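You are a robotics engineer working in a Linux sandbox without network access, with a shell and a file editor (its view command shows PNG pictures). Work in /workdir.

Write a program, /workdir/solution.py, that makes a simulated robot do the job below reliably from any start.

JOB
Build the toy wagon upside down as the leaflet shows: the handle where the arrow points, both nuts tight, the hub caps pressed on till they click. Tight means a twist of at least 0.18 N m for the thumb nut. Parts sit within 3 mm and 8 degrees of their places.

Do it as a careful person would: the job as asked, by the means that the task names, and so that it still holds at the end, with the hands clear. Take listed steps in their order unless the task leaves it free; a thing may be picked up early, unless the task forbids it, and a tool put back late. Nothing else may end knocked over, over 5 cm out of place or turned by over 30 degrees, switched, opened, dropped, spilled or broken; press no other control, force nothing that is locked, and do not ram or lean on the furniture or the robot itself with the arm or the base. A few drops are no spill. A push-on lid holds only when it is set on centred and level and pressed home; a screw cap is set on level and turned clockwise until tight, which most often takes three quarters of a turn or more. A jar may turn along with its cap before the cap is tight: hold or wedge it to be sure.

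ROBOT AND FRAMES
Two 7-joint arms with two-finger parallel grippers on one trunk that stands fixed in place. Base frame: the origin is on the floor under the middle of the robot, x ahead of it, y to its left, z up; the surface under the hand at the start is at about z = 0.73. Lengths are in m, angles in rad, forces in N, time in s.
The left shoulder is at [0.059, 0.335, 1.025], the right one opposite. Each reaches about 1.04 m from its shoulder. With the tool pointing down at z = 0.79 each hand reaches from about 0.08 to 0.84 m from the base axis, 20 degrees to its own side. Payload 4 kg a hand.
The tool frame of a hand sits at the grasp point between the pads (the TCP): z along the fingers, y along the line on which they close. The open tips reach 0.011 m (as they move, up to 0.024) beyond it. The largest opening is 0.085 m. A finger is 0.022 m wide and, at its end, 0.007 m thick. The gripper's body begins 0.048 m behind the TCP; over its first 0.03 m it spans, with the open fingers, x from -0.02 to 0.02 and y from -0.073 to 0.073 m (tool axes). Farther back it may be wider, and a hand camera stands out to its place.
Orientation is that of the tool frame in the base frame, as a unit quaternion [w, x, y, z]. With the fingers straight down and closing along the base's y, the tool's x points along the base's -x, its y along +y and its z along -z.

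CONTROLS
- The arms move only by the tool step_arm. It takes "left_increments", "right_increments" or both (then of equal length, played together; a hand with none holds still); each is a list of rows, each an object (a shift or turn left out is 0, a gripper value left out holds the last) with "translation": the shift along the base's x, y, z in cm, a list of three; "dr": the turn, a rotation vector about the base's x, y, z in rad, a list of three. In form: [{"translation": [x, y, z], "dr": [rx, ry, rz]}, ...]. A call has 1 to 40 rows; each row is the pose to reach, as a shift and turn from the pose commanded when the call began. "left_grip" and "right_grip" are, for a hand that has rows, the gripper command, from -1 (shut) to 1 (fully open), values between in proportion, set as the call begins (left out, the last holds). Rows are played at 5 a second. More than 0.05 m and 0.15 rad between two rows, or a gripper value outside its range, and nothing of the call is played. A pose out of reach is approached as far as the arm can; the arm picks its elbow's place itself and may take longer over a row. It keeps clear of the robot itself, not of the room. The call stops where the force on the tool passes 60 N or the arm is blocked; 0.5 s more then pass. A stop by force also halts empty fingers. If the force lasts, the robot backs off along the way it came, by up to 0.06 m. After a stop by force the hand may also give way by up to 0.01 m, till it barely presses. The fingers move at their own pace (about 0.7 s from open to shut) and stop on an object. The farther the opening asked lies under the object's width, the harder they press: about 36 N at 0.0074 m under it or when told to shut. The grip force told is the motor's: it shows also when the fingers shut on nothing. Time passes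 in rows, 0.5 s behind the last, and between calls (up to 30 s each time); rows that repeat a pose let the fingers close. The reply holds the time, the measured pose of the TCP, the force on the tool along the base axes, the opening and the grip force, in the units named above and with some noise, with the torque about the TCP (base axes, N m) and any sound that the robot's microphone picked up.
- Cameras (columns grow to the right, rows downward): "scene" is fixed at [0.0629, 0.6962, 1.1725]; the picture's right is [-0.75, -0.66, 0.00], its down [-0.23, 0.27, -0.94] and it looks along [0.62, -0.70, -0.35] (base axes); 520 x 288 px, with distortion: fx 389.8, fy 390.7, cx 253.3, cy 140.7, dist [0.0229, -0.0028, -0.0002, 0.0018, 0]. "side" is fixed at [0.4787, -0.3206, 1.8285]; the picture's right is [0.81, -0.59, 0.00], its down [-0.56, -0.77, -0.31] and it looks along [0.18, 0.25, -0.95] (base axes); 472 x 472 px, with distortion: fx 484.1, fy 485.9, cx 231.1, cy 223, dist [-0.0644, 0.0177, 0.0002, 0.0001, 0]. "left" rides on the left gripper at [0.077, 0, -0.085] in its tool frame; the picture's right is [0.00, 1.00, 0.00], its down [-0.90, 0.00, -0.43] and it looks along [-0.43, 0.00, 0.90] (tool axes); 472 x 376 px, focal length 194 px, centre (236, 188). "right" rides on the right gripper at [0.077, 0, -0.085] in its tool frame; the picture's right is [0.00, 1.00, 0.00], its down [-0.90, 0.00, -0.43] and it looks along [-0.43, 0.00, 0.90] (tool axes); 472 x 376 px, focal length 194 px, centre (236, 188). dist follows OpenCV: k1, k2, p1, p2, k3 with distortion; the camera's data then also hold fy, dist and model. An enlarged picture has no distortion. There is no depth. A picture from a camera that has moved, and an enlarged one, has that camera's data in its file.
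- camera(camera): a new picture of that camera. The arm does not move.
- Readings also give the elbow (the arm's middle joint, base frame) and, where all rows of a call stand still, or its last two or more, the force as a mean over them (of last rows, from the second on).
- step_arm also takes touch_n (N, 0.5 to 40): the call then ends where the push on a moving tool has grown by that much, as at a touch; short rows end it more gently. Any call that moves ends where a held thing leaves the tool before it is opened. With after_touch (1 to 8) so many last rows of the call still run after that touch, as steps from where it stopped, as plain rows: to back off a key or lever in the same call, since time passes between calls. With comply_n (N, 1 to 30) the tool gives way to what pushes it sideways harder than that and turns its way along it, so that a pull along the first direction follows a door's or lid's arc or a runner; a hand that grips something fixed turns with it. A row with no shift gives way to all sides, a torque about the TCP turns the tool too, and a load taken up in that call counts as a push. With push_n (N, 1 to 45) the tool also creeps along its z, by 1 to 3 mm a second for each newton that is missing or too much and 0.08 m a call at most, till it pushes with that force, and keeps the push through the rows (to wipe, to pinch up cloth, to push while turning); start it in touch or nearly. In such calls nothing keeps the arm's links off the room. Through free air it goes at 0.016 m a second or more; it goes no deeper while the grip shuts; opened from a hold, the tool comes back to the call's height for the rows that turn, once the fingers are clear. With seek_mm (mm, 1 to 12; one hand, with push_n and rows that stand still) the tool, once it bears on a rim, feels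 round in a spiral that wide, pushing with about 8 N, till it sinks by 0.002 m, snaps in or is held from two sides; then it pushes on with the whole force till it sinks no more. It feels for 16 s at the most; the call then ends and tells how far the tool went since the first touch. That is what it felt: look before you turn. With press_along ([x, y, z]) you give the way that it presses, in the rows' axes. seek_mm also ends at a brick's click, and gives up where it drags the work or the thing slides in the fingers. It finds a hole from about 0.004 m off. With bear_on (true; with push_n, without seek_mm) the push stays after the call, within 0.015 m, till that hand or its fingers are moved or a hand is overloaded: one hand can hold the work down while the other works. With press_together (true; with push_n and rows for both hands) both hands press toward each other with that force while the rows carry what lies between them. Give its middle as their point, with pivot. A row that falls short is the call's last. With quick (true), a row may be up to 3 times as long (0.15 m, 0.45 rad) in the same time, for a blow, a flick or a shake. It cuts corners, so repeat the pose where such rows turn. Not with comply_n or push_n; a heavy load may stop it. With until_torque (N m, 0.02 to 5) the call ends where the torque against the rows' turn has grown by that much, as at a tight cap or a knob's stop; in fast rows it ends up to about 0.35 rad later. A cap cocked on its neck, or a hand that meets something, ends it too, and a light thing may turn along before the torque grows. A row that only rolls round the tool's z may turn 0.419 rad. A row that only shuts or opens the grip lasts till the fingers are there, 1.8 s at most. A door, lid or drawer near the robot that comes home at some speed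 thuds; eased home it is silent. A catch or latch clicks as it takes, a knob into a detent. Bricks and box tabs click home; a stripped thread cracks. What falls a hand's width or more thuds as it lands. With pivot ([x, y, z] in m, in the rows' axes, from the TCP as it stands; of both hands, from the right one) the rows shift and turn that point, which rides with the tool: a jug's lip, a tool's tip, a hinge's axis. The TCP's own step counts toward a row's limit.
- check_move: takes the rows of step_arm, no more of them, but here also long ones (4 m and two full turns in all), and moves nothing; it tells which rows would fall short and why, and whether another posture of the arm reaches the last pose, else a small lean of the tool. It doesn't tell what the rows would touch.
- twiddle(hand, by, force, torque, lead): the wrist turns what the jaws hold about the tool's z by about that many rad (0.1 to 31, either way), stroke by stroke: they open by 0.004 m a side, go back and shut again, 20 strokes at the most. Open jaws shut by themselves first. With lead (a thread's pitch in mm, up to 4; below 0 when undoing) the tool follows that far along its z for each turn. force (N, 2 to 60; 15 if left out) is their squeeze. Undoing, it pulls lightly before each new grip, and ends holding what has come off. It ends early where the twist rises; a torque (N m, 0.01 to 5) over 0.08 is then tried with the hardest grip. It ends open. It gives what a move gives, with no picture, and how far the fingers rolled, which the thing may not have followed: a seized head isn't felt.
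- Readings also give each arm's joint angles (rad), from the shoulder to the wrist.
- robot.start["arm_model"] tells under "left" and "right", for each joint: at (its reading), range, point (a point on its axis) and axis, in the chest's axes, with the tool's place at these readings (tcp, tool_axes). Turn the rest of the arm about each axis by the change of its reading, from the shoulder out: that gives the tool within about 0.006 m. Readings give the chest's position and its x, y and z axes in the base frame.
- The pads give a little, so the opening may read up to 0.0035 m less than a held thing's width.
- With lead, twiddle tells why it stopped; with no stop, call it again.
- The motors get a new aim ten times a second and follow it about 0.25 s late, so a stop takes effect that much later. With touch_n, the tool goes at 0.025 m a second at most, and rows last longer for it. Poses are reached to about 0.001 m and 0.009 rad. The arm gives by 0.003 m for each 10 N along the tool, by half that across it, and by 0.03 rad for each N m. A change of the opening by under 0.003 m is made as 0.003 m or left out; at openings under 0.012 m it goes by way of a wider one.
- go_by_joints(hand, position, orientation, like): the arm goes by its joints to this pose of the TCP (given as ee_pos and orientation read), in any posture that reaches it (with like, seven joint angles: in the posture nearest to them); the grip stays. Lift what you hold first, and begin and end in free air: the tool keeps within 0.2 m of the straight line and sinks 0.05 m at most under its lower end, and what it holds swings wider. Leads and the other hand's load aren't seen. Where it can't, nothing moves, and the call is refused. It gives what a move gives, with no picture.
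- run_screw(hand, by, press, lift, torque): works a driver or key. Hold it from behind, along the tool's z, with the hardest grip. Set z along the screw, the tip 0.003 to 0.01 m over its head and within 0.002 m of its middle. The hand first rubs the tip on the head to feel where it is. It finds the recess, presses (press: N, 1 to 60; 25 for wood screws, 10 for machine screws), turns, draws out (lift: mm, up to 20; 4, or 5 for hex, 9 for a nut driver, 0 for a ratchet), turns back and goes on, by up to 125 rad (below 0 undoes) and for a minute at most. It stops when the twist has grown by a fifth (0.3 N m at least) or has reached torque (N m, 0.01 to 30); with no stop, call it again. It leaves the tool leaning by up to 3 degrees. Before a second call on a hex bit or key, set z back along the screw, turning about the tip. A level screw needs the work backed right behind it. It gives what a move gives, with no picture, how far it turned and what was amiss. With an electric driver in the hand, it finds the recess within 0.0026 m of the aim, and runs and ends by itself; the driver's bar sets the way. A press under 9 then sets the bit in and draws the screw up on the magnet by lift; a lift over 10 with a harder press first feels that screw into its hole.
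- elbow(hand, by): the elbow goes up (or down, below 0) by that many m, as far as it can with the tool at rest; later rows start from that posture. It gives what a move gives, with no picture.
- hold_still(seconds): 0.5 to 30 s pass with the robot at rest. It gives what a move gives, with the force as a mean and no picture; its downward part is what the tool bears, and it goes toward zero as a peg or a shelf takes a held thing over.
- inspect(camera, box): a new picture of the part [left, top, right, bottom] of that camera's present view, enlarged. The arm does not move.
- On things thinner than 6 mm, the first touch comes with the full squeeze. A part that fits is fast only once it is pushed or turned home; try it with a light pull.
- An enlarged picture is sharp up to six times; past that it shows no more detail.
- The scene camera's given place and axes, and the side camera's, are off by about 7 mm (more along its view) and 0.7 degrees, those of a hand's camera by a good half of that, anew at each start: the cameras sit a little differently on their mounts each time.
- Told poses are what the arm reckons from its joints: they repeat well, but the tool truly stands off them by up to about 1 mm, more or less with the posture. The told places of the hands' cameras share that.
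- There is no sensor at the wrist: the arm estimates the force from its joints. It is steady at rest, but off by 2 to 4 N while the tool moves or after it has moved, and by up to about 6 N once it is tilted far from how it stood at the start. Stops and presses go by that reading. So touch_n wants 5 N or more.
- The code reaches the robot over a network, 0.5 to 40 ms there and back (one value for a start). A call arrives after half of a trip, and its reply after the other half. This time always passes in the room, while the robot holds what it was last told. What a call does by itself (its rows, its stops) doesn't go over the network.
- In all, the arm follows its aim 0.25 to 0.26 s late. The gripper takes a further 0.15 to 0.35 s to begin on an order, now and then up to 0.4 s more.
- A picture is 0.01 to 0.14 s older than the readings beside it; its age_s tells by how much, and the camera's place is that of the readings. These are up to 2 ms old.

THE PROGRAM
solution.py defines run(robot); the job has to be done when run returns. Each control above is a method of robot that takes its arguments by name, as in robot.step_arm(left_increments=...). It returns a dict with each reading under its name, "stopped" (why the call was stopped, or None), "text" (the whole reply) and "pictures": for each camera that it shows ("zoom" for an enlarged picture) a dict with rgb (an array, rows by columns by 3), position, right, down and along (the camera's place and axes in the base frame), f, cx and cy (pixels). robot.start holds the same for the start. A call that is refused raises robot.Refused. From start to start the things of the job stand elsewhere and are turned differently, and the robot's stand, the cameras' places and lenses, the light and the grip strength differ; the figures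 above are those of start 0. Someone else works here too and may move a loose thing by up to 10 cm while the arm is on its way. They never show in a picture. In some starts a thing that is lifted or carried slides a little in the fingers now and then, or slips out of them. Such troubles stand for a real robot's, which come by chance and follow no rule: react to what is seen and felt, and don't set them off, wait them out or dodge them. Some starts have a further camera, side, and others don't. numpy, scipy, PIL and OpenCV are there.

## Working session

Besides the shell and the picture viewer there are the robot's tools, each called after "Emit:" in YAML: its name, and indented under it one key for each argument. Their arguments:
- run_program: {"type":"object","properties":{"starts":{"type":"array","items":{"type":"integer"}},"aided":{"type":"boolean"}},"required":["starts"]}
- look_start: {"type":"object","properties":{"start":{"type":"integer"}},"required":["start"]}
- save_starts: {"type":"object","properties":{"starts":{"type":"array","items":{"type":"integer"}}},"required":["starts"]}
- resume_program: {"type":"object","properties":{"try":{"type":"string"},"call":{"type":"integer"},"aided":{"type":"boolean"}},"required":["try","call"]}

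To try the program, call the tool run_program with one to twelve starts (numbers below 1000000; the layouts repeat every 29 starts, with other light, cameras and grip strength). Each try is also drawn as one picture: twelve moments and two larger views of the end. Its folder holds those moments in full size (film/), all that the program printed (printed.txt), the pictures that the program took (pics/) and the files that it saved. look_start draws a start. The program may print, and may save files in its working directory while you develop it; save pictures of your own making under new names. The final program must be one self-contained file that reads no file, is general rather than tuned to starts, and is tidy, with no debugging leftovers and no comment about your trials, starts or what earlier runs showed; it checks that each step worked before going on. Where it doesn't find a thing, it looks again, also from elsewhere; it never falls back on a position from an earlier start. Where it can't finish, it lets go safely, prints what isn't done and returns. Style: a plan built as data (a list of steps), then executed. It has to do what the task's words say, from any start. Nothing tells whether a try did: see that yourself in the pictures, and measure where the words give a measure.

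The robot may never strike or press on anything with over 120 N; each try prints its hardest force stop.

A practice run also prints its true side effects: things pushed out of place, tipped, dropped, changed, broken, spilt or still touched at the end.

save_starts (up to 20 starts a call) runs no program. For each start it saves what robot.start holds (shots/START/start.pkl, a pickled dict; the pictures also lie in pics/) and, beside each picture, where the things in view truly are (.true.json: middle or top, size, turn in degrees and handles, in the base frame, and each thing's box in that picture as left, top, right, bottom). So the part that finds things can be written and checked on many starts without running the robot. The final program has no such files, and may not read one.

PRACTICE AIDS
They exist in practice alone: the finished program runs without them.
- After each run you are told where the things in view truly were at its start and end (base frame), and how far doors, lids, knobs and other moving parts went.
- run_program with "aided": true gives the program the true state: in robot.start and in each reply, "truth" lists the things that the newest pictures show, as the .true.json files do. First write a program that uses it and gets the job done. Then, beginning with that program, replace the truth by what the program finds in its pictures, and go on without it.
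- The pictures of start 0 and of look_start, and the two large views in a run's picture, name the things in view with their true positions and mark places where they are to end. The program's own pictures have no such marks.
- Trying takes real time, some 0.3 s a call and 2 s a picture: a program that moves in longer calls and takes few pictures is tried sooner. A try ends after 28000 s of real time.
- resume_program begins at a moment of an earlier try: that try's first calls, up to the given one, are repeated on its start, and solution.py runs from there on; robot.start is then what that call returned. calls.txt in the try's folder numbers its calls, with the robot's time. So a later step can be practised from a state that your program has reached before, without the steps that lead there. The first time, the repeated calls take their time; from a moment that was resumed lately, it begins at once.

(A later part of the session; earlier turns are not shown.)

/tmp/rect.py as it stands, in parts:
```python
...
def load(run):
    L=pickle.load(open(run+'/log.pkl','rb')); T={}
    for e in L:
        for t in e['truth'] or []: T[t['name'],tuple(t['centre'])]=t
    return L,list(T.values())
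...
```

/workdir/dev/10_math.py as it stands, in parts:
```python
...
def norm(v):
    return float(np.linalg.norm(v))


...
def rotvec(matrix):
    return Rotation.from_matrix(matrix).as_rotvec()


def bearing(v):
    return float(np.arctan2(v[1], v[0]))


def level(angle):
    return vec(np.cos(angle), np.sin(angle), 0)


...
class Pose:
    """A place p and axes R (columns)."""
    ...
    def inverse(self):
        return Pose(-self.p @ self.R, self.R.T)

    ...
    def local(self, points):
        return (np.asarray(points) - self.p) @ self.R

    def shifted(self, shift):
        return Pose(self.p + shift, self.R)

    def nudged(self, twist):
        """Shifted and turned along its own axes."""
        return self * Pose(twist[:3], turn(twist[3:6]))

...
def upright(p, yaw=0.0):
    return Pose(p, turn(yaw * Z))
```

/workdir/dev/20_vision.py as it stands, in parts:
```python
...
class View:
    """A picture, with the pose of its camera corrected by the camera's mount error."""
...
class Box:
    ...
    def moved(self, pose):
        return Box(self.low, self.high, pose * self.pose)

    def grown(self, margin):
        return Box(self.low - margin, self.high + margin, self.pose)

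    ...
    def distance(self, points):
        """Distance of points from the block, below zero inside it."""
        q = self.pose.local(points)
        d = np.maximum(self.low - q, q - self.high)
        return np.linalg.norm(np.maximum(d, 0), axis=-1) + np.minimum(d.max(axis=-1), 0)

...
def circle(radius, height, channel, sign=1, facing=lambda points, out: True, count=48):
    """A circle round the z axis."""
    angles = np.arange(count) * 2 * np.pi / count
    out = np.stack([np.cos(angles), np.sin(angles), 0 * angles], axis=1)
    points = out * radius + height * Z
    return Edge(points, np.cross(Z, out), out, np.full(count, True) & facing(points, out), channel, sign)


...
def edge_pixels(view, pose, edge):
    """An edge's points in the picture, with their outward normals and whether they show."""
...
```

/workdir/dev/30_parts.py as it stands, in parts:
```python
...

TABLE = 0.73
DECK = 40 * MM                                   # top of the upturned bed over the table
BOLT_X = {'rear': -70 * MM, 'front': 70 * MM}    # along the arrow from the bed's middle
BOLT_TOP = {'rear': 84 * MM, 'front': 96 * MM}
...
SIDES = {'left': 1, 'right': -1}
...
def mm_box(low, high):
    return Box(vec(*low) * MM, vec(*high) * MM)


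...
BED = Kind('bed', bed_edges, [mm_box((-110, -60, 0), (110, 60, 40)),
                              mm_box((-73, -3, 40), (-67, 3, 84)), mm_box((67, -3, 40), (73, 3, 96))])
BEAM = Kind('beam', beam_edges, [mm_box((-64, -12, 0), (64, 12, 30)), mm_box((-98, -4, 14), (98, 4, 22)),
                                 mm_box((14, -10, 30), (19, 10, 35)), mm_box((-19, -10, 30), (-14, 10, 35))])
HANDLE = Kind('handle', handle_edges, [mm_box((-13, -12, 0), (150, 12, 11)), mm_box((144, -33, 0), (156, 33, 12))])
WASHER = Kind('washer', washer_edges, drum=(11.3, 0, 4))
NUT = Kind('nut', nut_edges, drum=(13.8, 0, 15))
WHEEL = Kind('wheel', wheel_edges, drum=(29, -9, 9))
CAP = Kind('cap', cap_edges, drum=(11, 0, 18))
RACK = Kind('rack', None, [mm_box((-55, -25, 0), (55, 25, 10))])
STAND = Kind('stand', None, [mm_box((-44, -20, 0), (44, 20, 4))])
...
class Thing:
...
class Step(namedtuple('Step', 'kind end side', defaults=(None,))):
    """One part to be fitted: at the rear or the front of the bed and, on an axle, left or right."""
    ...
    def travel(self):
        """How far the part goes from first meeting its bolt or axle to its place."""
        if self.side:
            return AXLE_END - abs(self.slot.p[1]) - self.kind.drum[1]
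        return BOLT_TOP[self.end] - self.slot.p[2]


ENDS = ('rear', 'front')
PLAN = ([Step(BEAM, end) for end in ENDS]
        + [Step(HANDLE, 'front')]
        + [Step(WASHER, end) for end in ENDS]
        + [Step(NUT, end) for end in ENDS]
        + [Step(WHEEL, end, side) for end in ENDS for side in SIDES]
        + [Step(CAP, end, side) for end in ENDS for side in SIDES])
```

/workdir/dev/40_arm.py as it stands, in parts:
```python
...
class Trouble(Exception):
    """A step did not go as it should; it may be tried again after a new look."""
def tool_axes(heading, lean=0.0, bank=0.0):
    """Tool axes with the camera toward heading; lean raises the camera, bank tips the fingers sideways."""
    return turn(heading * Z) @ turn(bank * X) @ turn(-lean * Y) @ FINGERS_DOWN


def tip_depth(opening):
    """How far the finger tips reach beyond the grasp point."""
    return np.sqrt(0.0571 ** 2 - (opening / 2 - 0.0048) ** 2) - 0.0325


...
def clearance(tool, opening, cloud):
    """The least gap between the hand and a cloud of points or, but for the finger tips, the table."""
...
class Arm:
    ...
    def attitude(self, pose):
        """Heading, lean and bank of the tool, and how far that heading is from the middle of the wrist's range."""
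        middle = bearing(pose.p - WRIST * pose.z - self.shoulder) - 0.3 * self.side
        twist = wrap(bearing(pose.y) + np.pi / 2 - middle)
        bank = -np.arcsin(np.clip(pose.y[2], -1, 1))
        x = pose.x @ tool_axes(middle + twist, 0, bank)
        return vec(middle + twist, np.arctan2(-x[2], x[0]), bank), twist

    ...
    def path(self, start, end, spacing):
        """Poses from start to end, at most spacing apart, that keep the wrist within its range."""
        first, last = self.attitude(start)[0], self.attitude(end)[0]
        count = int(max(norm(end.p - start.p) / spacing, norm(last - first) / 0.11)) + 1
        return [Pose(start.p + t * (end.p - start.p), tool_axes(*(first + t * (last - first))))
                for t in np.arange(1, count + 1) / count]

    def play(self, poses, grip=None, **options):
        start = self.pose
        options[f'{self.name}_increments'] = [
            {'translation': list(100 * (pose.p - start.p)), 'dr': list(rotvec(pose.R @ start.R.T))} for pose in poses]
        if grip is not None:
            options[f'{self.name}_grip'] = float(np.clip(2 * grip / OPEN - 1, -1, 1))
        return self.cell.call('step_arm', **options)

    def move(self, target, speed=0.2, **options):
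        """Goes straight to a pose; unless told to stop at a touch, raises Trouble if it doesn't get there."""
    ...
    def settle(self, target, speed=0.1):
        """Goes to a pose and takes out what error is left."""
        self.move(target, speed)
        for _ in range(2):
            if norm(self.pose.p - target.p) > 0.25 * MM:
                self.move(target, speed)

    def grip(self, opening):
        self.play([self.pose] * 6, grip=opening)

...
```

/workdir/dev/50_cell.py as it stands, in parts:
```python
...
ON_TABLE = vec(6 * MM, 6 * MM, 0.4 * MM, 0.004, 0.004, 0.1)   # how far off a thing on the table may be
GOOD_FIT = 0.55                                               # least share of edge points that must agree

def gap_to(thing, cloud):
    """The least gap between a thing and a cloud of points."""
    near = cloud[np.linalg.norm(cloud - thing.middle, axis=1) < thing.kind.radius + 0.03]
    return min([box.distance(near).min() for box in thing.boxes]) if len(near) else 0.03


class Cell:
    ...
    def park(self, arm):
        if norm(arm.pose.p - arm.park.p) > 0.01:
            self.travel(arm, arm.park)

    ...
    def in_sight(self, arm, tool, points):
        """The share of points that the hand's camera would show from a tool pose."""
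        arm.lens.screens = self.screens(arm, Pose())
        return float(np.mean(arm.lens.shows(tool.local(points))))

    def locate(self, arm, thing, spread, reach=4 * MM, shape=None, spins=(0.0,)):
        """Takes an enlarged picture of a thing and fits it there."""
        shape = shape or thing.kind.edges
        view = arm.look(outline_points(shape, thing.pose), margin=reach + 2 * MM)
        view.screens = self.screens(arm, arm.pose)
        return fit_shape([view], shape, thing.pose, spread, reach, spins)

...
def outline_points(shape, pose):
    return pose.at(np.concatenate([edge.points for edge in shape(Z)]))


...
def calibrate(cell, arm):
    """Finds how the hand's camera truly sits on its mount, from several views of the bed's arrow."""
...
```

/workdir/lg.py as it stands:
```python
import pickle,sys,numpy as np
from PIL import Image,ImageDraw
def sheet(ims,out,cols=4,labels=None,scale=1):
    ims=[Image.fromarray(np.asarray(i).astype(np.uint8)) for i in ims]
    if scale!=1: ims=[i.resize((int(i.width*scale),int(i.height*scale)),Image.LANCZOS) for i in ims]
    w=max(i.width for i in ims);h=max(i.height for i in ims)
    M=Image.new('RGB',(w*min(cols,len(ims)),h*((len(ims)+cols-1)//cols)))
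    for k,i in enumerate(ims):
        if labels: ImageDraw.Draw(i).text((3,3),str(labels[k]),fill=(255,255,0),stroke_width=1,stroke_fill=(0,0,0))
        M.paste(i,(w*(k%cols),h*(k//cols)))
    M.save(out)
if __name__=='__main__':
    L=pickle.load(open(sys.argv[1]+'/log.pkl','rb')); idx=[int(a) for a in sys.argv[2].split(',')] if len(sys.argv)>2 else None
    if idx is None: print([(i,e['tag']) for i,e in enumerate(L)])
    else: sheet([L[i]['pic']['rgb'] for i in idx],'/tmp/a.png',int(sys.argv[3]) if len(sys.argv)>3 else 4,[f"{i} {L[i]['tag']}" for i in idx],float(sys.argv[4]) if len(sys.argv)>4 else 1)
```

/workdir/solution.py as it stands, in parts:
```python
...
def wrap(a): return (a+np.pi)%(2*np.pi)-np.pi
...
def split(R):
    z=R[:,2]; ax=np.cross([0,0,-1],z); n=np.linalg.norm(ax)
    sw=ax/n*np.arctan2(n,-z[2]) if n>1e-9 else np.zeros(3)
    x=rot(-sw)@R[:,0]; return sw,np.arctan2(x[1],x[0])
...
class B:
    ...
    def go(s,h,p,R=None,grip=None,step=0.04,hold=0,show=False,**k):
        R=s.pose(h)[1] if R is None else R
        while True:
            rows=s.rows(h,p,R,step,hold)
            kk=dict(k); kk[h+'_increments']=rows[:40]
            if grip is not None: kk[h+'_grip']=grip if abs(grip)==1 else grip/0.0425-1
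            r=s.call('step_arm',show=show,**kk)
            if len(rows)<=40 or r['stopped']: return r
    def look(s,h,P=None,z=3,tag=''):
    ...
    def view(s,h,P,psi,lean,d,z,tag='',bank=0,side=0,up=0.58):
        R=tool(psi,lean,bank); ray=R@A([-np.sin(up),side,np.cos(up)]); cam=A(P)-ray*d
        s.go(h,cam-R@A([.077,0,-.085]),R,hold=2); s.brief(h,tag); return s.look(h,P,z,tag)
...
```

```bash
cd /workdir && cat > dev/70_planner.py <<'E'


# ---------------------------------------------------------------- choosing grasps

# The tool's pose in a part's frame, the part's width there, and how little that hold is liked.
Hold = namedtuple('Hold', 'tool width cost fits')
# An arm takes a thing (posed as it is to be held) in a hold and brings it to a target pose.
Transfer = namedtuple('Transfer', 'score arm thing pose hold target')


def pinch(spot, lean, width, cost=0.0, heading=0.0, deeper=0.0, fits=True):
    """A hold that puts the lowest end of the fingers at a spot (mm); fits is False if it only serves to carry."""
    R = tool_axes(heading, lean)
    toe = vec(-PAD * np.clip(lean / 0.5, -1, 1), 0, tip_depth(width * MM) - deeper * MM)
    sunk = (PAD - abs(toe[0])) * abs(np.sin(lean))
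    return Hold(Pose(vec(*spot) * MM + sunk * Z - R @ toe, R), width * MM, cost, fits)


HOLDS = {
    BED: [pinch((1000 * x, 0, 48), lean, 6, 0.5 * lean, heading) for x in BOLT_X.values()
          for lean in (0.0, 0.4, 0.75) for heading in np.arange(12) * np.pi / 6],
    BEAM: [pinch((x, 0, 7), lean, 24, abs(lean - 0.74) + abs(x) / 60)
           for lean in (0.74, 0.45, 0.95, 0.0) for x in (0, -22, 22)],
    HANDLE: [pinch((42, 0, 1.2), lean, 24, abs(lean - 0.4)) for lean in (0.4, 0.65, 0.0)]
            + [pinch((x, 0, 1.2), lean, 24, 0.2, heading, fits=False)
               for x in (80, 110) for lean in (0.0, 0.74) for heading in (0, np.pi)]
            + [pinch((150, -26 * side, 1), lean, 11.5, 0.5, side * np.pi / 2, fits=False)
               for side in (1, -1) for lean in (0.74, 0.95)],
    WASHER: [pinch((0, 0, 0.2), lean, 22.6, abs(lean - 0.74)) for lean in (0.74, 0.6, 0.9, 1.0)],
    NUT: [pinch((0, 0, 4.5), 0.0, 27.6)] + [pinch((0, 0, 2), lean, 27.6, fits=False) for lean in (0.5, 0.8)],
    WHEEL: [pinch((0, 0, -11), -np.pi / 2, 58, deeper=10), pinch((0, 0, -7.5), 0.78, 58, 0.6, deeper=1)],
    CAP: [pinch((0, 0, 2), 0.78, 22), pinch((0, 0, 2), 0.5, 22, 0.3), pinch((0, 0, 1.5), 0.0, 22, fits=False)],
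}
CLEAR = 6 * MM        # how far each finger stands off a part before it is gripped
LEAD_IN = 6 * MM      # how far before its bolt or axle a part is lined up


def twins(kind, pose, flips=True):
    """All poses in which a part of this kind looks the same."""
    count = 24 if kind.drum is not None else 2 if kind is BEAM else 1
    sides = [pose] + [pose.nudged(vec(0, 0, 0, np.pi, 0, 0))] * (flips and kind is WHEEL)
    return [side.nudged(vec(0, 0, 0, 0, 0, 2 * np.pi * k / count)) for side in sides for k in range(count)]


def best_pose(arm, hold, poses, cloud, ways):
    """Of some poses of a part, the one that suits the arm best, with its score; the hand must also
    have room with the part shifted by each of ways."""
    rated = []
    for pose in poses:
        tool = pose * hold.tool
        ease = arm.ease(tool)
        if ease > 0:
            (_, _, bank), twist = arm.attitude(tool)
            rated.append((ease - abs(bank) - 0.1 * abs(twist), pose, tool))
    best = (-np.inf, None)
    for score, pose, tool in sorted(rated, key=lambda entry: -entry[0]):
        if score + 1 <= best[0]:
            break
        tools = [tool.shifted(way) for way in ways]
        gap = min(clearance(t, hold.width + 2 * CLEAR, cloud) for t in tools)
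        if gap > 1.5 * MM and all(arm.ease(t) > 0 for t in tools):
            best = max(best, (score + min(gap / (8 * MM), 1), pose), key=lambda entry: entry[0])
    return best


UPWARD = [h * Z for h in (0.0, 0.02, 0.045)]


def takes(cell, thing, arm, hold, cloud=None):
    """The best way for an arm to take a thing in a hold: its score, and the thing's pose for it."""
    return best_pose(arm, hold, twins(thing.kind, thing.pose), cell.cloud(thing) if cloud is None else cloud, UPWARD)


def fittings(cell, step):
    """The ways in which a step's part can be brought to its place: score, arm, hold and the part's pose."""
    slot = cell.bed * step.slot
    poses = twins(step.kind, slot.shifted(step.drop * slot.z), flips=False)
    ways = [t * (step.travel + LEAD_IN - step.drop) * slot.z for t in (0, 0.5, 1)]
    found = []
    for arm, hold in product(cell.arms, HOLDS[step.kind]):
        if hold.fits and step.side in (None, arm.name):
            score, pose = best_pose(arm, hold, poses, cell.cloud(), ways)
            if pose is not None:
                found.append((score - hold.cost, arm, hold, pose.shifted(-step.drop * slot.z)))
    return found


def direct_transfer(cell, thing, ways, cloud=None):
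    """The best transfer of a thing by one of these ways, or None."""
    transfers = []
    for score, arm, hold, target in ways:
        taking, pose = takes(cell, thing, arm, hold, cloud)
        if pose is not None:
            transfers.append(Transfer(score + taking - 10 * norm(thing.middle - target.p), arm, thing, pose, hold, target))
    return max(transfers, key=lambda transfer: transfer.score, default=None)


def resting_poses(kind, spot):
    """How a part can be set down with its middle over a spot."""
    yaws = np.arange(12) * np.pi / 6 if kind in (BEAM, HANDLE) else [0.0]
    poses = [upright(vec(*spot, TABLE - kind.boxes[0].low[2]), yaw) for yaw in yaws]
    return [pose.shifted(-pose.R[:, :2] @ kind.middle[:2]) for pose in poses]


SPOTS = [vec(x, side * y) for x in np.arange(0.53, 0.8, 0.03) for y in np.arange(0.14, 0.48, 0.03) for side in (1, -1)]


def staging_transfer(cell, thing, suits, keep_out=()):
    """A transfer that sets a thing down on a free spot nearby for which suits(thing there, cloud) holds."""
    cloud = cell.cloud(thing)
    grasps = [(arm, hold, *takes(cell, thing, arm, hold, cloud)) for arm, hold in product(cell.arms, HOLDS[thing.kind])]
    grasps = sorted([grasp for grasp in grasps if grasp[3] is not None], key=lambda g: g[1].cost - g[2])[:6]
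    for room in (35 * MM, 20 * MM):
        for spot in sorted(SPOTS, key=lambda spot: norm(spot - thing.middle[:2])) if grasps else ():
            for rest in resting_poses(thing.kind, spot):
                there = Thing(thing.kind, rest)
                if there.cloud[:, 0].min() < TABLE_EDGE + 0.02 or gap_to(there, cloud, room) < room or intrudes(there, keep_out):
                    continue
                for arm, hold, _, pose in grasps:
                    score, target = best_pose(arm, hold, twins(thing.kind, rest), cloud, UPWARD)
                    if target is not None and score > 1 and suits(there, cloud):
                        return Transfer(score, arm, thing, pose, hold, target)
    return None


def intrudes(thing, boxes):
    return any(box.distance(thing.cloud).min() < 0 for box in boxes)
E
python3 - <<'E'
s=open('/workdir/dev/50_cell.py').read()
s=s.replace('''def gap_to(thing, cloud):
    """The least gap between a thing and a cloud of points."""
    near = cloud[np.linalg.norm(cloud - thing.middle, axis=1) < thing.kind.radius + 0.03]
    return min([box.distance(near).min() for box in thing.boxes]) if len(near) else 0.03
''','''def gap_to(thing, cloud, enough=0.03):
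    """The least gap between a thing and a cloud of points, up to enough."""
    near = cloud[np.linalg.norm(cloud - thing.middle, axis=1) < thing.kind.radius + enough]
    return min([box.distance(near).min() for box in thing.boxes if len(near)] + [enough])
''')
open('/workdir/dev/50_cell.py','w').write(s)
s=open('/workdir/dev/30_parts.py').read()
s=s.replace("TABLE = 0.73\n","TABLE, TABLE_EDGE = 0.73, 0.48\n")
s=s.replace('''        return BOLT_TOP[self.end] - self.slot.p[2]
''','''        return BOLT_TOP[self.end] - self.slot.p[2]

    @property
    def drop(self):
        """How far short of its place the part is let go; a washer leaves no room for fingers there."""
        return 6 * MM * (self.kind is WASHER)
''')
open('/workdir/dev/30_parts.py','w').write(s)
E
cat > dev/80_skills.py <<'E'


# ---------------------------------------------------------------- handling parts

IN_HAND = vec(3 * MM, 0.7 * MM, 3 * MM, 0.02, 0.12, 0.02)   # how far a held part may be off, in the tool's axes
HOVER = 45 * MM


def own_spread(kind, spread):
    """A round part's turn about its axis can't be seen, so it is not fitted."""
    return spread * (1, 1, 1, 1, 1, 1e-3) if kind.drum is not None else spread


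def sight(cell, arm, thing, spread, shape=None, reach=4 * MM):
    """Fits a thing from the nearest place that shows it well, without turning the hand."""
    points, cloud, here = outline_points(shape or thing.kind.edges, thing.pose), cell.cloud(), arm.pose
    best = (cell.in_sight(arm, here, points) + 0.1, None)
    for x, y, z in product((0, -0.04, 0.04, -0.08, 0.08), (0, -0.04, 0.04), (0, 0.025, 0.05)):
        tool = here.shifted(vec(x, y, z))
        score = cell.in_sight(arm, tool, points) - 3 * norm(vec(x, y, z))
        if score > best[0] and arm.ease(tool) > 0 and cell.room(arm, tool, cloud) > 8 * MM:
            best = (score, tool)
    if best[1] is not None:
        cell.travel(arm, best[1])
    return cell.locate(arm, thing, own_spread(thing.kind, spread), reach, shape)


def pick(cell, transfer):
    """Takes a thing in the planned hold and lifts it."""
    arm, thing, hold = transfer.arm, transfer.thing, transfer.hold
    arm.grip(min(hold.width + 2 * CLEAR + 8 * MM * (thing.kind is WHEEL), OPEN))
    cell.travel(arm, (transfer.pose * hold.tool).shifted(HOVER * Z))
    standing = abs(transfer.pose.z[2]) < 0.7
    spread = vec(0.4 * MM, 6 * MM, 6 * MM, 0.1, 0.02, 0.02) if standing else ON_TABLE
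    fit = sight(cell, arm, Thing(thing.kind, transfer.pose), spread, reach=8 * MM)
    if fit.support < GOOD_FIT:
        raise Trouble(f'the {thing.kind.name} is not where it was seen')
    tool = fit.pose * hold.tool
    arm.settle(tool.shifted(HOVER * Z))
    if arm.move(tool, 0.05, touch_n=10)['stopped']:
        raise Trouble(f'the fingers met something on the way to the {thing.kind.name}')
    arm.settle(tool)
    arm.grip(0)
    if abs(arm.opening - hold.width + 1.5 * MM) > 4 * MM:
        raise Trouble(f'the fingers did not close on the {thing.kind.name}')
    arm.load = Thing(thing.kind, arm.pose.inverse() * fit.pose)
    cell.things.remove(thing)
    arm.move(arm.pose.shifted(20 * MM * Z), 0.05)


def check_load(cell, arm):
    """Looks how the part now sits in the fingers."""
    kind, tool = arm.load.kind, arm.pose
    if arm.opening < 4 * MM:
        arm.load = None
        raise Trouble(f'the {kind.name} slipped out of the fingers')
    axes = np.abs(arm.load.pose.R.T) ** 2
    spread = np.sqrt(np.concatenate([axes @ IN_HAND[:3] ** 2, axes @ IN_HAND[3:] ** 2]))
    load, arm.load = arm.load, None
    fit = cell.locate(arm, Thing(kind, tool * load.pose), own_spread(kind, spread), 5 * MM)
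    arm.load = Thing(kind, tool.inverse() * fit.pose)
    if fit.support < GOOD_FIT:
        raise Trouble(f'the {kind.name} sits askew in the fingers')


def let_go(cell, arm, away=Z):
    """Opens the fingers a little and draws them clear."""
    arm.grip(min(arm.opening + 2 * CLEAR + 2 * MM, OPEN))
    arm.load = None
    arm.move(arm.pose.shifted(35 * MM * away), 0.06)


def set_down(cell, arm, target):
    """Puts the held part on the table."""
    cell.travel(arm, (target * arm.load.pose.inverse()).shifted(25 * MM * Z))
    check_load(cell, arm)
    tool = target * arm.load.pose.inverse()
    arm.move(tool.shifted(25 * MM * Z), 0.05)
    arm.move(tool, 0.03, touch_n=6)
    cell.things.append(Thing(arm.load.kind, target))
    let_go(cell, arm)


def carry_out(cell, transfer):
    pick(cell, transfer)
    set_down(cell, transfer.arm, transfer.target)
    cell.park(transfer.arm)


# ---------------------------------------------------------------- bringing the bed within reach

WORKPLACE = upright(vec(0.605, -0.015, TABLE))


def between(start, end, t):
    return upright(start.p + t * (end.p - start.p), start.yaw + t * wrap(end.yaw - start.yaw))


def bed_in_reach(cell):
    return norm(cell.bed.p - WORKPLACE.p) < 15 * MM and abs(cell.bed.yaw) < 0.12


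def slide_bed(cell):
    """Slides the bed by one of its bolts to the workplace."""
    cloud = np.concatenate([thing.cloud for thing in cell.things])
    options = []
    for arm, hold in product(cell.arms, HOLDS[BED]):
        tools = [between(cell.bed, WORKPLACE, t) * hold.tool for t in (0, 0.5, 1)]
        ease = min(arm.ease(tool.shifted(way)) for tool in tools for way in (0 * Z, 0.07 * Z))
        if ease > 0 and min(clearance(tool, 0.03, cloud) for tool in tools) > 10 * MM:
            options.append((ease - hold.cost - 8 * hold.tool.p[0], arm, hold))
    if not options:
        raise Trouble('no hand can take the bed by a bolt')
    _, arm, hold = max(options, key=lambda option: option[0])
    arm.grip(0.03)
    cell.travel(arm, (cell.bed * hold.tool).shifted(0.06 * Z))
    fit = sight(cell, arm, Thing(BED, cell.bed), ON_TABLE)
    if fit.support < GOOD_FIT:
        raise Trouble('the bed is not where it was seen')
    cell.bed = upright(vec(*fit.pose.p[:2], TABLE), fit.pose.yaw)
    arm.move((cell.bed * hold.tool).shifted(0.06 * Z))
    arm.move(cell.bed * hold.tool, 0.06)
    arm.grip(0)
    count = int(norm(cell.bed.p - WORKPLACE.p) / 0.008 + abs(cell.bed.yaw) / 0.06) + 2
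    arm.play([between(cell.bed, WORKPLACE, min(k / count, 1)) * hold.tool for k in range(1, count + 2)])
    arm.grip(0.03)
    arm.move(arm.pose.shifted(0.06 * Z), 0.08)
    cell.bed = WORKPLACE
    cell.park(arm)


# ---------------------------------------------------------------- fitting parts

ON_WAGON = vec(3 * MM, 3 * MM, 0.7 * MM, 0.005, 0.005, 0.03)


def landmark(step):
    """The part of the wagon by which a step's part is lined up: its kind, its pose on the bed, and its shape."""
    if step.kind is WHEEL:
        return BEAM, Step(BEAM, step.end).slot, beam_edges, ON_WAGON
    if step.kind is CAP:
        return WHEEL, Step(WHEEL, step.end, step.side).slot, wheel_edges, vec(2 * MM, 3 * MM, 2 * MM, 0.03, 0.03, 0.03)
    return BED, Pose(), bed_edges, ON_TABLE


def line_up(cell, arm, step, slot):
    """Brings the held part just before its bolt or axle, and returns where its slot is as this camera sees it."""
    def before(slot):
        return slot.shifted((step.travel + LEAD_IN) * slot.z) * arm.load.pose.inverse()

    cell.travel(arm, before(cell.bed * slot))
    kind, place, shape, spread = landmark(step)
    fit = sight(cell, arm, Thing(kind, cell.bed * place), spread, shape)
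    if fit.support < GOOD_FIT:
        raise Trouble(f'the {kind.name} is not where it was')
    if kind is WHEEL:
        seen = (cell.bed * slot).shifted(fit.pose.p - cell.bed.at(place.p))
    else:
        seen = fit.pose * place.inverse() * slot
    if norm(arm.pose.p - before(seen).p) > 0.015:
        cell.travel(arm, before(seen))
    check_load(cell, arm)
    arm.settle(before(seen), 0.05)
    return seen


def push_on(cell, arm, step, slot, short):
    """Slides the held part along its bolt or axle till it is short of its place by so much."""
    tool = slot.shifted(short * slot.z) * arm.load.pose.inverse()
    arm.move(tool, 0.02, touch_n=6)
    left = (arm.pose.p - tool.p) @ slot.z
    if left > 2.5 * MM:
        arm.move(tool.shifted((step.travel + LEAD_IN - short) * slot.z), 0.05)
        raise Trouble(f'the {step} stuck {left / MM:.0f} mm short')


def slide_on(cell, arm, step, slot):
    push_on(cell, arm, step, slot, step.drop + 0.5 * MM * (step.kind is WHEEL))
    let_go(cell, arm)


def screw_on(cell, arm, step, slot):
    raise NotImplementedError


def press_on(cell, arm, step, slot):
    raise NotImplementedError


SEATING = {BEAM: slide_on, HANDLE: slide_on, WASHER: slide_on, NUT: screw_on, WHEEL: slide_on, CAP: press_on}


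def fit_part(cell, step):
    """Takes the handiest part for a step, if need be by way of a better spot, and fits it."""
    for _ in range(3):
        ways = fittings(cell, step)
        parts = [thing for thing in cell.things if thing.kind is step.kind]
        if not ways or not parts:
            raise Trouble(f'no {step.kind.name} is in sight' if ways else f'no hand can reach the place of the {step}')
        transfers = [t for t in (direct_transfer(cell, thing, ways) for thing in parts) if t]
        transfer = max(transfers, key=lambda t: t.score, default=None)
        if transfer:
            break

        def suits(there, cloud):
            return direct_transfer(cell, there, ways, cloud) is not None

        staging = next((t for t in (staging_transfer(cell, thing, suits, wagon_room(cell.bed)) for thing in parts) if t), None)
        if staging is None:
            raise Trouble(f'no hand can take the {step.kind.name}')
        carry_out(cell, staging)
        survey(cell)
    else:
        raise Trouble(f'the {step.kind.name} could not be taken the right way')
    arm, slot = transfer.arm, cell.bed.inverse() * transfer.target
    pick(cell, transfer)
    SEATING[step.kind](cell, arm, step, line_up(cell, arm, step, slot))
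    cell.fitted.append(step)
    cell.park(arm)


def wagon_room(bed):
    """The space that the finished wagon and the hands at its axles need."""
    return [mm_box((-125, -125, -5), (125, 125, 100)).moved(bed), mm_box((0, -50, -5), (235, 50, 100)).moved(bed)]
E
cat > dev/90_run.py <<'E'


# ---------------------------------------------------------------- the job

def clear_way(cell):
    """Moves aside what lies where the bed has to go."""
    sweep = [BED.boxes[0].grown(12 * MM).moved(between(cell.bed, WORKPLACE, t)) for t in np.linspace(0, 1, 9)]
    for _ in range(8):
        room = sweep + wagon_room(WORKPLACE)
        thing = next((t for t in cell.things if t.kind in HOLDS and intrudes(t, room if t.kind in (NUT, CAP) else sweep)), None)
        if thing is None:
            return
        transfer = staging_transfer(cell, thing, lambda there, cloud: True, room)
        if transfer is None:
            raise Trouble(f'a {thing.kind.name} is in the way of the bed')
        carry_out(cell, transfer)
        survey(cell)


def prepare(cell):
    for arm in cell.arms:
        if not arm.calibrated:
            calibrate(cell, arm)
            cell.park(arm)
            survey(cell)
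    for _ in range(4):
        if bed_in_reach(cell):
            return
        clear_way(cell)
        slide_bed(cell)
        survey(cell)


def run(robot):
    cell = Cell(robot)
    for arm in cell.arms:
        arm.move(arm.park)
    for step in PLAN:
        survey(cell)
        prepare(cell)
        fit_part(cell, step)
E
cat > dev/harness.py <<'E'


# ================================================================ development harness
import pickle, time, traceback, sys, os
np.set_printoptions(precision=1, suppress=True, linewidth=220)
_H = dict(calls=0, fits=[], t0=time.time(), truth={}, checkpoints=[], surveys=[], cell=None, cpu0=time.process_time())
def note(*a):
    with open('out.txt', 'a') as f: f.write(' '.join(str(x) for x in a) + '\n')
def mmv(v): return np.round(np.asarray(v) * 1000, 1)
class Spy:
    def __init__(s, r): s._r = r; s.start = r.start; s.Refused = r.Refused
    def __getattr__(s, name):
        def f(**k):
            _H['calls'] += 1
            r = getattr(s._r, name)(**k)
            if r.get('truth') is not None: _H['last_truth'] = r['truth']
            if 'left_ee_pos' in r:
                hs = [h for h in SIDES if h + '_increments' in k or k.get('hand') == h] or list(SIDES)
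                extra = {a: b for a, b in r.items() if a not in STD and 'allow' not in a and 'mean' not in a}
                opts = {a: (np.round(b, 2) if isinstance(b, (float, list)) else b) for a, b in k.items() if 'incr' not in a}
                fr = sys._getframe(1); names = []
                while fr and len(names) < 6: names.append(fr.f_code.co_name); fr = fr.f_back
                who = next((n for n in names if n not in ('call', 'play', 'move', 'settle', 'grip', 'wrapped')), '')
                for h in hs:
                    note(f"  #{_H['calls']} {r['time']:.0f}s {who} {name if name != 'step_arm' else len(k[h + '_increments'])} {h[0]}", mmv(r[h + '_ee_pos']), 'F', np.array(r[h + '_ft_force']),
                         'Tz %.2f' % r[h + '_ft_torque'][2], 'w %.1f/%.0f' % (1000 * r[h + '_grip_width'], r[h + '_gripper_force']), opts or '', r['stopped'] or '', extra or '')
            return r
        return f
STD = {'time', 'text', 'stopped', 'pictures', 'truth', 'chest position', 'chest axes'} | {f'{h}_{k}' for h in SIDES for k in ('ee_pos', 'orientation', 'ft_force', 'ft_torque', 'grip_width', 'gripper_force', 'joint angles', 'elbow')}
def pack(view):
    return dict(jpg=cv2.imencode('.png', np.clip(view.rgb, 0, 255).round().astype('u1'))[1], f=view.f, centre=view.centre, told=(view.told.p, view.told.R), camera=(view.camera.p, view.camera.R),
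                screens=[(b.low, b.high, b.pose.p, b.pose.R) for b in view.screens])
_fit_shape = fit_shape
def fit_shape(views, shape, prior, spread, reach=4 * MM, spins=(0.0,)):
    fit = _fit_shape(views, shape, prior, spread, reach, spins)
    fr = sys._getframe(1); names = []
    while fr and len(names) < 6: names.append(fr.f_code.co_name); fr = fr.f_back
    if 'survey' in names: return fit
    who = next((n for n in names if n not in ('locate', 'sight', 'wrapped')), '')
    _H['fits'].append(dict(view=pack(views[0]), shape=shape.__name__, prior=(prior.p, prior.R), pose=(fit.pose.p, fit.pose.R), spread=spread, reach=reach, spins=spins, support=fit.support, who=who, call=_H['calls'], truth=_H.get('last_truth')))
    note(f"  fit{len(_H['fits']) - 1} {who} {shape.__name__} sup {fit.support:.2f} n {fit.count} at", mmv(fit.pose.p), 'd', mmv(fit.pose.p - prior.p), 'dr', np.degrees(rotvec(fit.pose.R @ prior.R.T)))
    return fit
def traced(name, show=lambda *a, **k: ''):
    fn = globals()[name]
    def wrapped(*a, **k):
        note(f"{name} {show(*a, **k)} [#{_H['calls']} cpu {time.process_time() - _H['cpu0']:.0f} real {time.time() - _H['t0']:.0f}]")
        try: return fn(*a, **k)
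        except Trouble as e:
            if not getattr(e, 'noted', 0): note('TROUBLE', name, e); e.noted = 1
            raise
    globals()[name] = wrapped
def show_transfer(cell, t):
    a = lambda p: np.round(t.arm.attitude(p * t.hold.tool)[0], 2).tolist()
    return f"{t.arm.name} {t.thing.kind.name} {mmv(t.pose.p)} {a(t.pose)} -> {mmv(t.target.p)} {a(t.target)} score {t.score:.2f}"
def checkpoint(cell, step):
    _H['cell'] = cell
    _H['checkpoints'].append(dict(call=_H['calls'], step=str(step), mounts=[a.mount.tolist() for a in cell.arms], gains=[a.gain.tolist() for a in cell.arms], cal=[a.calibrated for a in cell.arms],
                                  bed=[*cell.bed.p.tolist(), cell.bed.yaw], fitted=[PLAN.index(s) for s in cell.fitted], fixtures=[(t.kind.name, t.pose.p.tolist(), t.pose.yaw) for t in cell.things if t.kind not in HOLDS]))
    return step
def truth_things(T):
    out = []
    for t in T:
        c, yaw, n = np.array(t['centre']), np.radians(t['yaw']), t['name']
        foot = vec(c[0], c[1], t['foot_top_z'][0])
        if n == 'wagon bed': out.append(Thing(BED, upright(foot, wrap(yaw + np.pi / 2))))
        if n == 'axle beam': out.append(Thing(BEAM, upright(foot, yaw)))
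        if n == 'wagon handle': out.append(Thing(HANDLE, upright(foot - 0.0717 * level(yaw + np.pi / 2), yaw + np.pi / 2)))
        if n == 'thick washer': out.append(Thing(WASHER, upright(foot)))
        if n == 'thumb nut': out.append(Thing(NUT, upright(foot)))
        if n == 'hub cap': out.append(Thing(CAP, upright(foot)))
        if n == 'wagon wheel':
            z = level(yaw + np.pi / 2)
            out.append(Thing(WHEEL, Pose(c, np.stack([Z, np.cross(z, Z), z], axis=1)) if t['tilt'] > 45 else upright(c)))
    return out
def truth_survey(cell):
    found = []
    for arm in cell.arms:
        cell.park(arm) if cell.bed else None
        left = 56 if arm.side < 0 else 126
        v = arm.look(box=[left, 0, left + 290, 231]); T = _H['last_truth']
        _H['surveys'].append(dict(view=pack(v), arm=arm.name, truth=T, fitted=[PLAN.index(s) for s in cell.fitted]))
        found += [t for t in truth_things(T) if not any(t.kind is o.kind and norm(t.pose.p - o.pose.p) < .003 for o in found)]
    cell.bed = next(t.pose for t in found if t.kind is BED)
    note('  truth on wagon', [(t.kind.name, mmv(cell.bed.local(t.pose.p)).tolist()) for t in found if t.kind is not BED and t.pose.p[2] > .765], 'bed', mmv(cell.bed.p), round(np.degrees(cell.bed.yaw)))
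    fixtures = [t for t in cell.things if t.kind not in HOLDS]
    if not fixtures:
        for kind, fix, side in ((WHEEL, RACK, 1), (WHEEL, RACK, -1), (WASHER, STAND, 0)):
            a, b = [t.pose.p for t in found if t.kind is kind and t.pose.p[1] * side >= 0]
            fixtures.append(Thing(fix, upright(vec(*(a + b)[:2] / 2, TABLE), bearing(b - a))))
    cell.things = fixtures + [t for t in found if t.kind is not BED and t.pose.p[2] < .768]
def restore(cell, c):
    for a, m, g, k in zip(cell.arms, c['mounts'], c['gains'], c['cal']): a.mount, a.gain, a.calibrated = np.array(m), np.array(g), k
    cell.bed = upright(c['bed'][:3], c['bed'][3]); cell.fitted = [PLAN[i] for i in c['fitted']]
    cell.things = [Thing(globals()[n.upper()], upright(p, y)) for n, p, y in c['fixtures']]
_Cell = Cell
def Cell(robot):
    if RESUME:
        robot.start = dict(robot.start); robot.start['pictures'] = {h: robot.camera(camera=h)['pictures'][h] for h in SIDES}
        robot.start.update({k: v for k, v in robot.hold_still(seconds=0.5).items() if k != 'pictures'})
    cell = _H['cell'] = _Cell(robot)
    if RESUME: restore(cell, RESUME)
    return cell
_run = run
def run(robot):
    if RESUME: _H['calls'] = RESUME['call']
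    try: (globals().get('experiment') or _run)(Spy(robot))
    except Exception: note(traceback.format_exc()); print(traceback.format_exc()[-600:])
    finally:
        note('END calls', _H['calls'], 'cpu %.0f real %.0f' % (time.process_time() - _H['cpu0'], time.time() - _H['t0']))
        pickle.dump({k: _H[k] for k in ('fits', 'checkpoints', 'surveys')}, open('log.pkl', 'wb'))
if TRUTH_SURVEY: survey = truth_survey
traced('pick', show_transfer); traced('fit_part', checkpoint)
for _n in ('calibrate', 'slide_bed', 'set_down', 'line_up', 'survey'): traced(_n)
E
cat > build.py <<'E'
"""build.py [final] [truth] [resume=RUN:index] [exp=file]"""
import sys,glob,pickle
a=dict((x.split('=',1)+[1])[:2] for x in sys.argv[1:])
src=''.join(open(f).read() for f in sorted(glob.glob('/workdir/dev/[0-9][0-9]_*.py')))
if 'final' not in a:
    res=None
    if 'resume' in a:
        run,i=a['resume'].split(':'); C=pickle.load(open(f'/workdir/runs/{run}/log.pkl','rb'))['checkpoints']
        res=C[int(i)] if i.lstrip('-').isdigit() else next(c for c in C if c['step']==i.replace('_',' '))
        print('resume',run,'call',res['call'],res['step'])
    src+=f"\n\nRESUME = {res!r}\nTRUTH_SURVEY = {'truth' in a}\n"+open('/workdir/dev/harness.py').read()
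    if 'exp' in a: src+=open('/workdir/dev/'+a['exp']).read()
compile(src,'solution.py','exec')
open(a.get('out','/workdir/solution.py'),'w').write(src)
E
cat > fv.py <<'E'
"""fv.py RUN idx,idx|a-b [cols] [scale]: sheet of fits -> /tmp/a.png"""
import sys,glob,pickle
sys.path.insert(0,'/workdir')
exec(''.join(open(f).read() for f in sorted(glob.glob('/workdir/dev/[0-9][0-9]_*.py'))))
from lg import sheet
np.set_printoptions(precision=2,suppress=True,linewidth=200)
def unpack(d):
    v=View.__new__(View); v.rgb=cv2.imdecode(d['jpg'],1).astype('f4'); v.f=d['f']; v.centre=d['centre']; v.size=vec(*v.rgb.shape[1::-1])
    v.told=Pose(*d['told']); v.camera=Pose(*d['camera']); v.screens=[Box(a,b,Pose(p,R)) for a,b,p,R in d['screens']]; v.channels={}
    return v
def draw(im,v,shape,pose,col=(255,0,255),k=1):
    for e in shape(pose.local(v.camera.p)):
        px,n,s=edge_pixels(v,pose,e)
        for p in px[s]: cv2.circle(im,tuple(int(a) for a in ((p+.5)*k-.5)*16),14,col,-1,cv2.LINE_AA,4)
    return im
def rgb8(v): return np.clip(v.rgb,0,255).astype('u1').copy()
def loadlog(run): return pickle.load(open(f'/workdir/runs/{run}/log.pkl','rb'))
def idxs(s): return [i for p in s.split(',') for i in (range(int(p.split('-')[0]),int(p.split('-')[1])+1) if '-' in p else [int(p)])]
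if __name__=='__main__':
    F=loadlog(sys.argv[1])['fits']; I=[i for i in idxs(sys.argv[2]) if i<len(F)]; ims=[]
    for i in I:
        v=unpack(F[i]['view']); ims.append(draw(rgb8(v),v,globals()[F[i]['shape']],Pose(*F[i]['pose'])))
    sheet(ims,'/tmp/a.png',int(sys.argv[3]) if len(sys.argv)>3 else 4,[f"{i} {F[i]['who']} {F[i]['support']:.2f}" for i in I],float(sys.argv[4]) if len(sys.argv)>4 else 1)
E
python3 build.py truth && python3 -c "import solution"
```

```text
(no output)
```

Emit:
run_program:
  starts: [0]
  aided: true

```text
start 0: the program ran to its end; ended at 41 s after 27 calls; force stops 0; side effects: none; picture: runs/006_start0/film.png
truly, at the start (base frame, m): wagon bed middle [0.712, 0.03, 0.778], turned -98.0 degrees; axle beam middle [0.579, 0.273, 0.747], turned -93.0 degrees; wagon wheel middle [0.725, 0.305, 0.764], turned -176.0 degrees; wagon wheel middle [0.73, 0.239, 0.764], turned -176.0 degrees; thick washer middle [0.867, -0.223, 0.74], turned -106.0 degrees; axle beam middle [0.548, -0.301, 0.747], turned -125.0 degrees; wagon wheel middle [0.745, -0.219, 0.764], turned 2.0 degrees; wagon wheel middle [0.747, -0.285, 0.764], turned 2.0 degrees; thick washer middle [0.853, -0.271, 0.74], turned -106.0 degrees; wagon handle middle [0.896, 0.155, 0.736], turned 7.0 degrees; hub cap middle [0.626, 0.137, 0.739], turned -115.0 degrees; hub cap middle [0.769, 0.148, 0.739], turned -78.0 degrees; thumb nut middle [0.567, -0.391, 0.737], turned -92.0 degrees; hub cap middle [0.568, -0.16, 0.739], turned -115.0 degrees; hub cap middle [0.635, -0.304, 0.739], turned -84.0 degrees; thumb nut middle [0.688, -0.372, 0.737], turned -127.0 degrees
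truly, at the end (base frame, m): wagon bed middle [0.712, 0.03, 0.778], turned -98.0 degrees; axle beam middle [0.579, 0.273, 0.747], turned -93.0 degrees; wagon wheel middle [0.725, 0.305, 0.764], turned -176.0 degrees; wagon wheel middle [0.73, 0.239, 0.764], turned -176.0 degrees; thick washer middle [0.867, -0.223, 0.74], turned -106.0 degrees; axle beam middle [0.548, -0.301, 0.747], turned -125.0 degrees; wagon wheel middle [0.745, -0.219, 0.764], turned 2.0 degrees; wagon wheel middle [0.747, -0.285, 0.764], turned 2.0 degrees; thick washer middle [0.853, -0.271, 0.74], turned -106.0 degrees; wagon handle middle [0.896, 0.155, 0.736], turned 7.0 degrees; hub cap middle [0.626, 0.137, 0.739], turned -115.0 degrees; hub cap middle [0.769, 0.148, 0.739], turned -78.0 degrees; thumb nut middle [0.567, -0.391, 0.737], turned -92.0 degrees; hub cap middle [0.568, -0.16, 0.739], turned -115.0 degrees; hub cap middle [0.635, -0.304, 0.739], turned -84.0 degrees; thumb nut middle [0.688, -0.372, 0.737], turned -127.0 degrees
.py", line 1261, in run
    try: (globals().get('experiment') or _run)(Spy(robot))
         ~~~~~~~~~~~~~~~~~~~~~~~~~~~~~~~~~~~~~^^^^^^^^^^^^
  File "solution.py", line 1150, in run
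    prepare(cell)
    ~~~~~~~^^^^^^
  File "solution.py", line 1133, in prepare
    calibrate(cell, arm)
    ~~~~~~~~~^^^^^^^^^^^
  File "solution.py", line 1202, in wrapped
    try: return fn(*a, **k)
                ~~^^^^^^^^^
  File "solution.py", line 742, in calibrate
    raise Trouble(f'the {arm.name} camera got too few views of the arrow')
<run_path>.Trouble: the right camera got too few views of the arrow
```

```bash
cd /workdir; cat runs/006_start0/out.txt | cut -c1-220 | head -60; python3 fv.py 006_start0 0-11 4 0.8
```

```text
  #1 7s run 30 l [ 550.4  300.  1040.6] F [ 0.8  0.1 -1.6] Tz 0.16 w 85.1/0   
  #2 13s run 30 r [ 550.5 -299.6 1040.1] F [-1.4  0.5 -1.1] Tz -0.02 w 85.1/0   
survey  [#2 cpu 0 real 8]
  truth on wagon [] bed [712.  30. 730.] -8
calibrate  [#4 cpu 0 real 9]
  #5 16s travel 9 l [641.7  29.8 977.8] F [ 1.4  1.  -0.2] Tz 0.08 w 85.1/0   
  fit0 calibrate bed_edges sup 1.00 n 112 at [708.   32.7 734.5] d [-4.   2.7  4.5] dr [ 0.  -0.1  0.4]
  #7 18s travel 6 l [652.6 123.8 834.9] F [ 0.1  0.8 -0.5] Tz 0.11 w 85.1/0   
  fit1 calibrate bed_edges sup 1.00 n 112 at [708.3  32.4 733.7] d [-3.7  2.4  3.7] dr [ 0.1 -0.1  0.4]
  #9 19s travel 2 l [652.2 123.8 845.4] F [-0.7  0.1 -2.4] Tz 0.17 w 85.1/0   
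  #10 20s travel 6 l [652.9 -63.6 844.5] F [-0.1  1.6  0. ] Tz 0.04 w 85.1/0   
  #11 21s travel 2 l [651.8 -62.7 835.8] F [ 2.1  2.6 -0.6] Tz -0.01 w 85.1/0   
  fit2 calibrate bed_edges sup 1.00 n 112 at [706.7  32.2 734.4] d [-5.3  2.2  4.4] dr [ 0.  -0.2  0.4]
  #13 25s travel 16 l [711.8  99.2 874.9] F [-1.8 -0.9 -1.2] Tz 0.00 w 85.1/0   
  fit3 calibrate bed_edges sup 1.00 n 112 at [714.1  33.4 735.2] d [2.1 3.4 5.2] dr [0.  0.2 0.2]
  #15 26s travel 4 l [712.6  56.7 886. ] F [-1.5  3.4 -2.8] Tz -0.02 w 85.1/0   
  fit4 calibrate bed_edges sup 1.00 n 112 at [713.5  35.  734.2] d [1.5 5.  4.2] dr [-0.1  0.3  0.3]
  #17 31s travel 16 l [ 549.5  300.2 1040. ] F [-0.4  0.2 -2.4] Tz 0.03 w 85.1/0   
survey  [#17 cpu 1 real 22]
  truth on wagon [] bed [712.  30. 730.] -8
calibrate  [#19 cpu 1 real 23]
  #20 33s travel 10 r [641.7  30.5 979. ] F [-1.1 -2.1 -3.4] Tz 0.13 w 85.1/0   
  fit5 calibrate bed_edges sup 1.00 n 112 at [709.6  25.  729.3] d [-2.4 -5.  -0.7] dr [-0.1  0.2 -0. ]
  #22 35s travel 6 r [652.9 -64.2 835.1] F [-1.3 -0.4 -2. ] Tz -0.03 w 85.1/0   
  fit6 calibrate bed_edges sup 1.00 n 112 at [710.3  25.4 728.6] d [-1.7 -4.6 -1.4] dr [-0.2  0.3 -0. ]
  #24 39s travel 16 r [711.4 -38.8 875.4] F [-0.7 -1.6  0.6] Tz -0.07 w 85.1/0   
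  fit7 calibrate bed_edges sup 1.00 n 112 at [716.6  28.4 728.9] d [ 4.6 -1.6 -1.1] dr [-0.1  0.2 -0. ]
  #26 41s travel 4 r [712.3   2.4 885.7] F [-0.3 -3.2 -0.1] Tz -0.08 w 85.1/0   
  fit8 calibrate bed_edges sup 1.00 n 112 at [716.9  28.6 728.8] d [ 4.9 -1.4 -1.2] dr [-0.   0.3 -0. ]
TROUBLE calibrate the right camera got too few views of the arrow
Traceback (most recent call last):
  File "solution.py", line 1261, in run
    try: (globals().get('experiment') or _run)(Spy(robot))
         ~~~~~~~~~~~~~~~~~~~~~~~~~~~~~~~~~~~~~^^^^^^^^^^^^
  File "solution.py", line 1150, in run
    prepare(cell)
    ~~~~~~~^^^^^^
  File "solution.py", line 1133, in prepare
    calibrate(cell, arm)
    ~~~~~~~~~^^^^^^^^^^^
  File "solution.py", line 1202, in wrapped
    try: return fn(*a, **k)
                ~~^^^^^^^^^
  File "solution.py", line 742, in calibrate
    raise Trouble(f'the {arm.name} camera got too few views of the arrow')
<run_path>.Trouble: the right camera got too few views of the arrow

END calls 27 cpu 1 real 31
```

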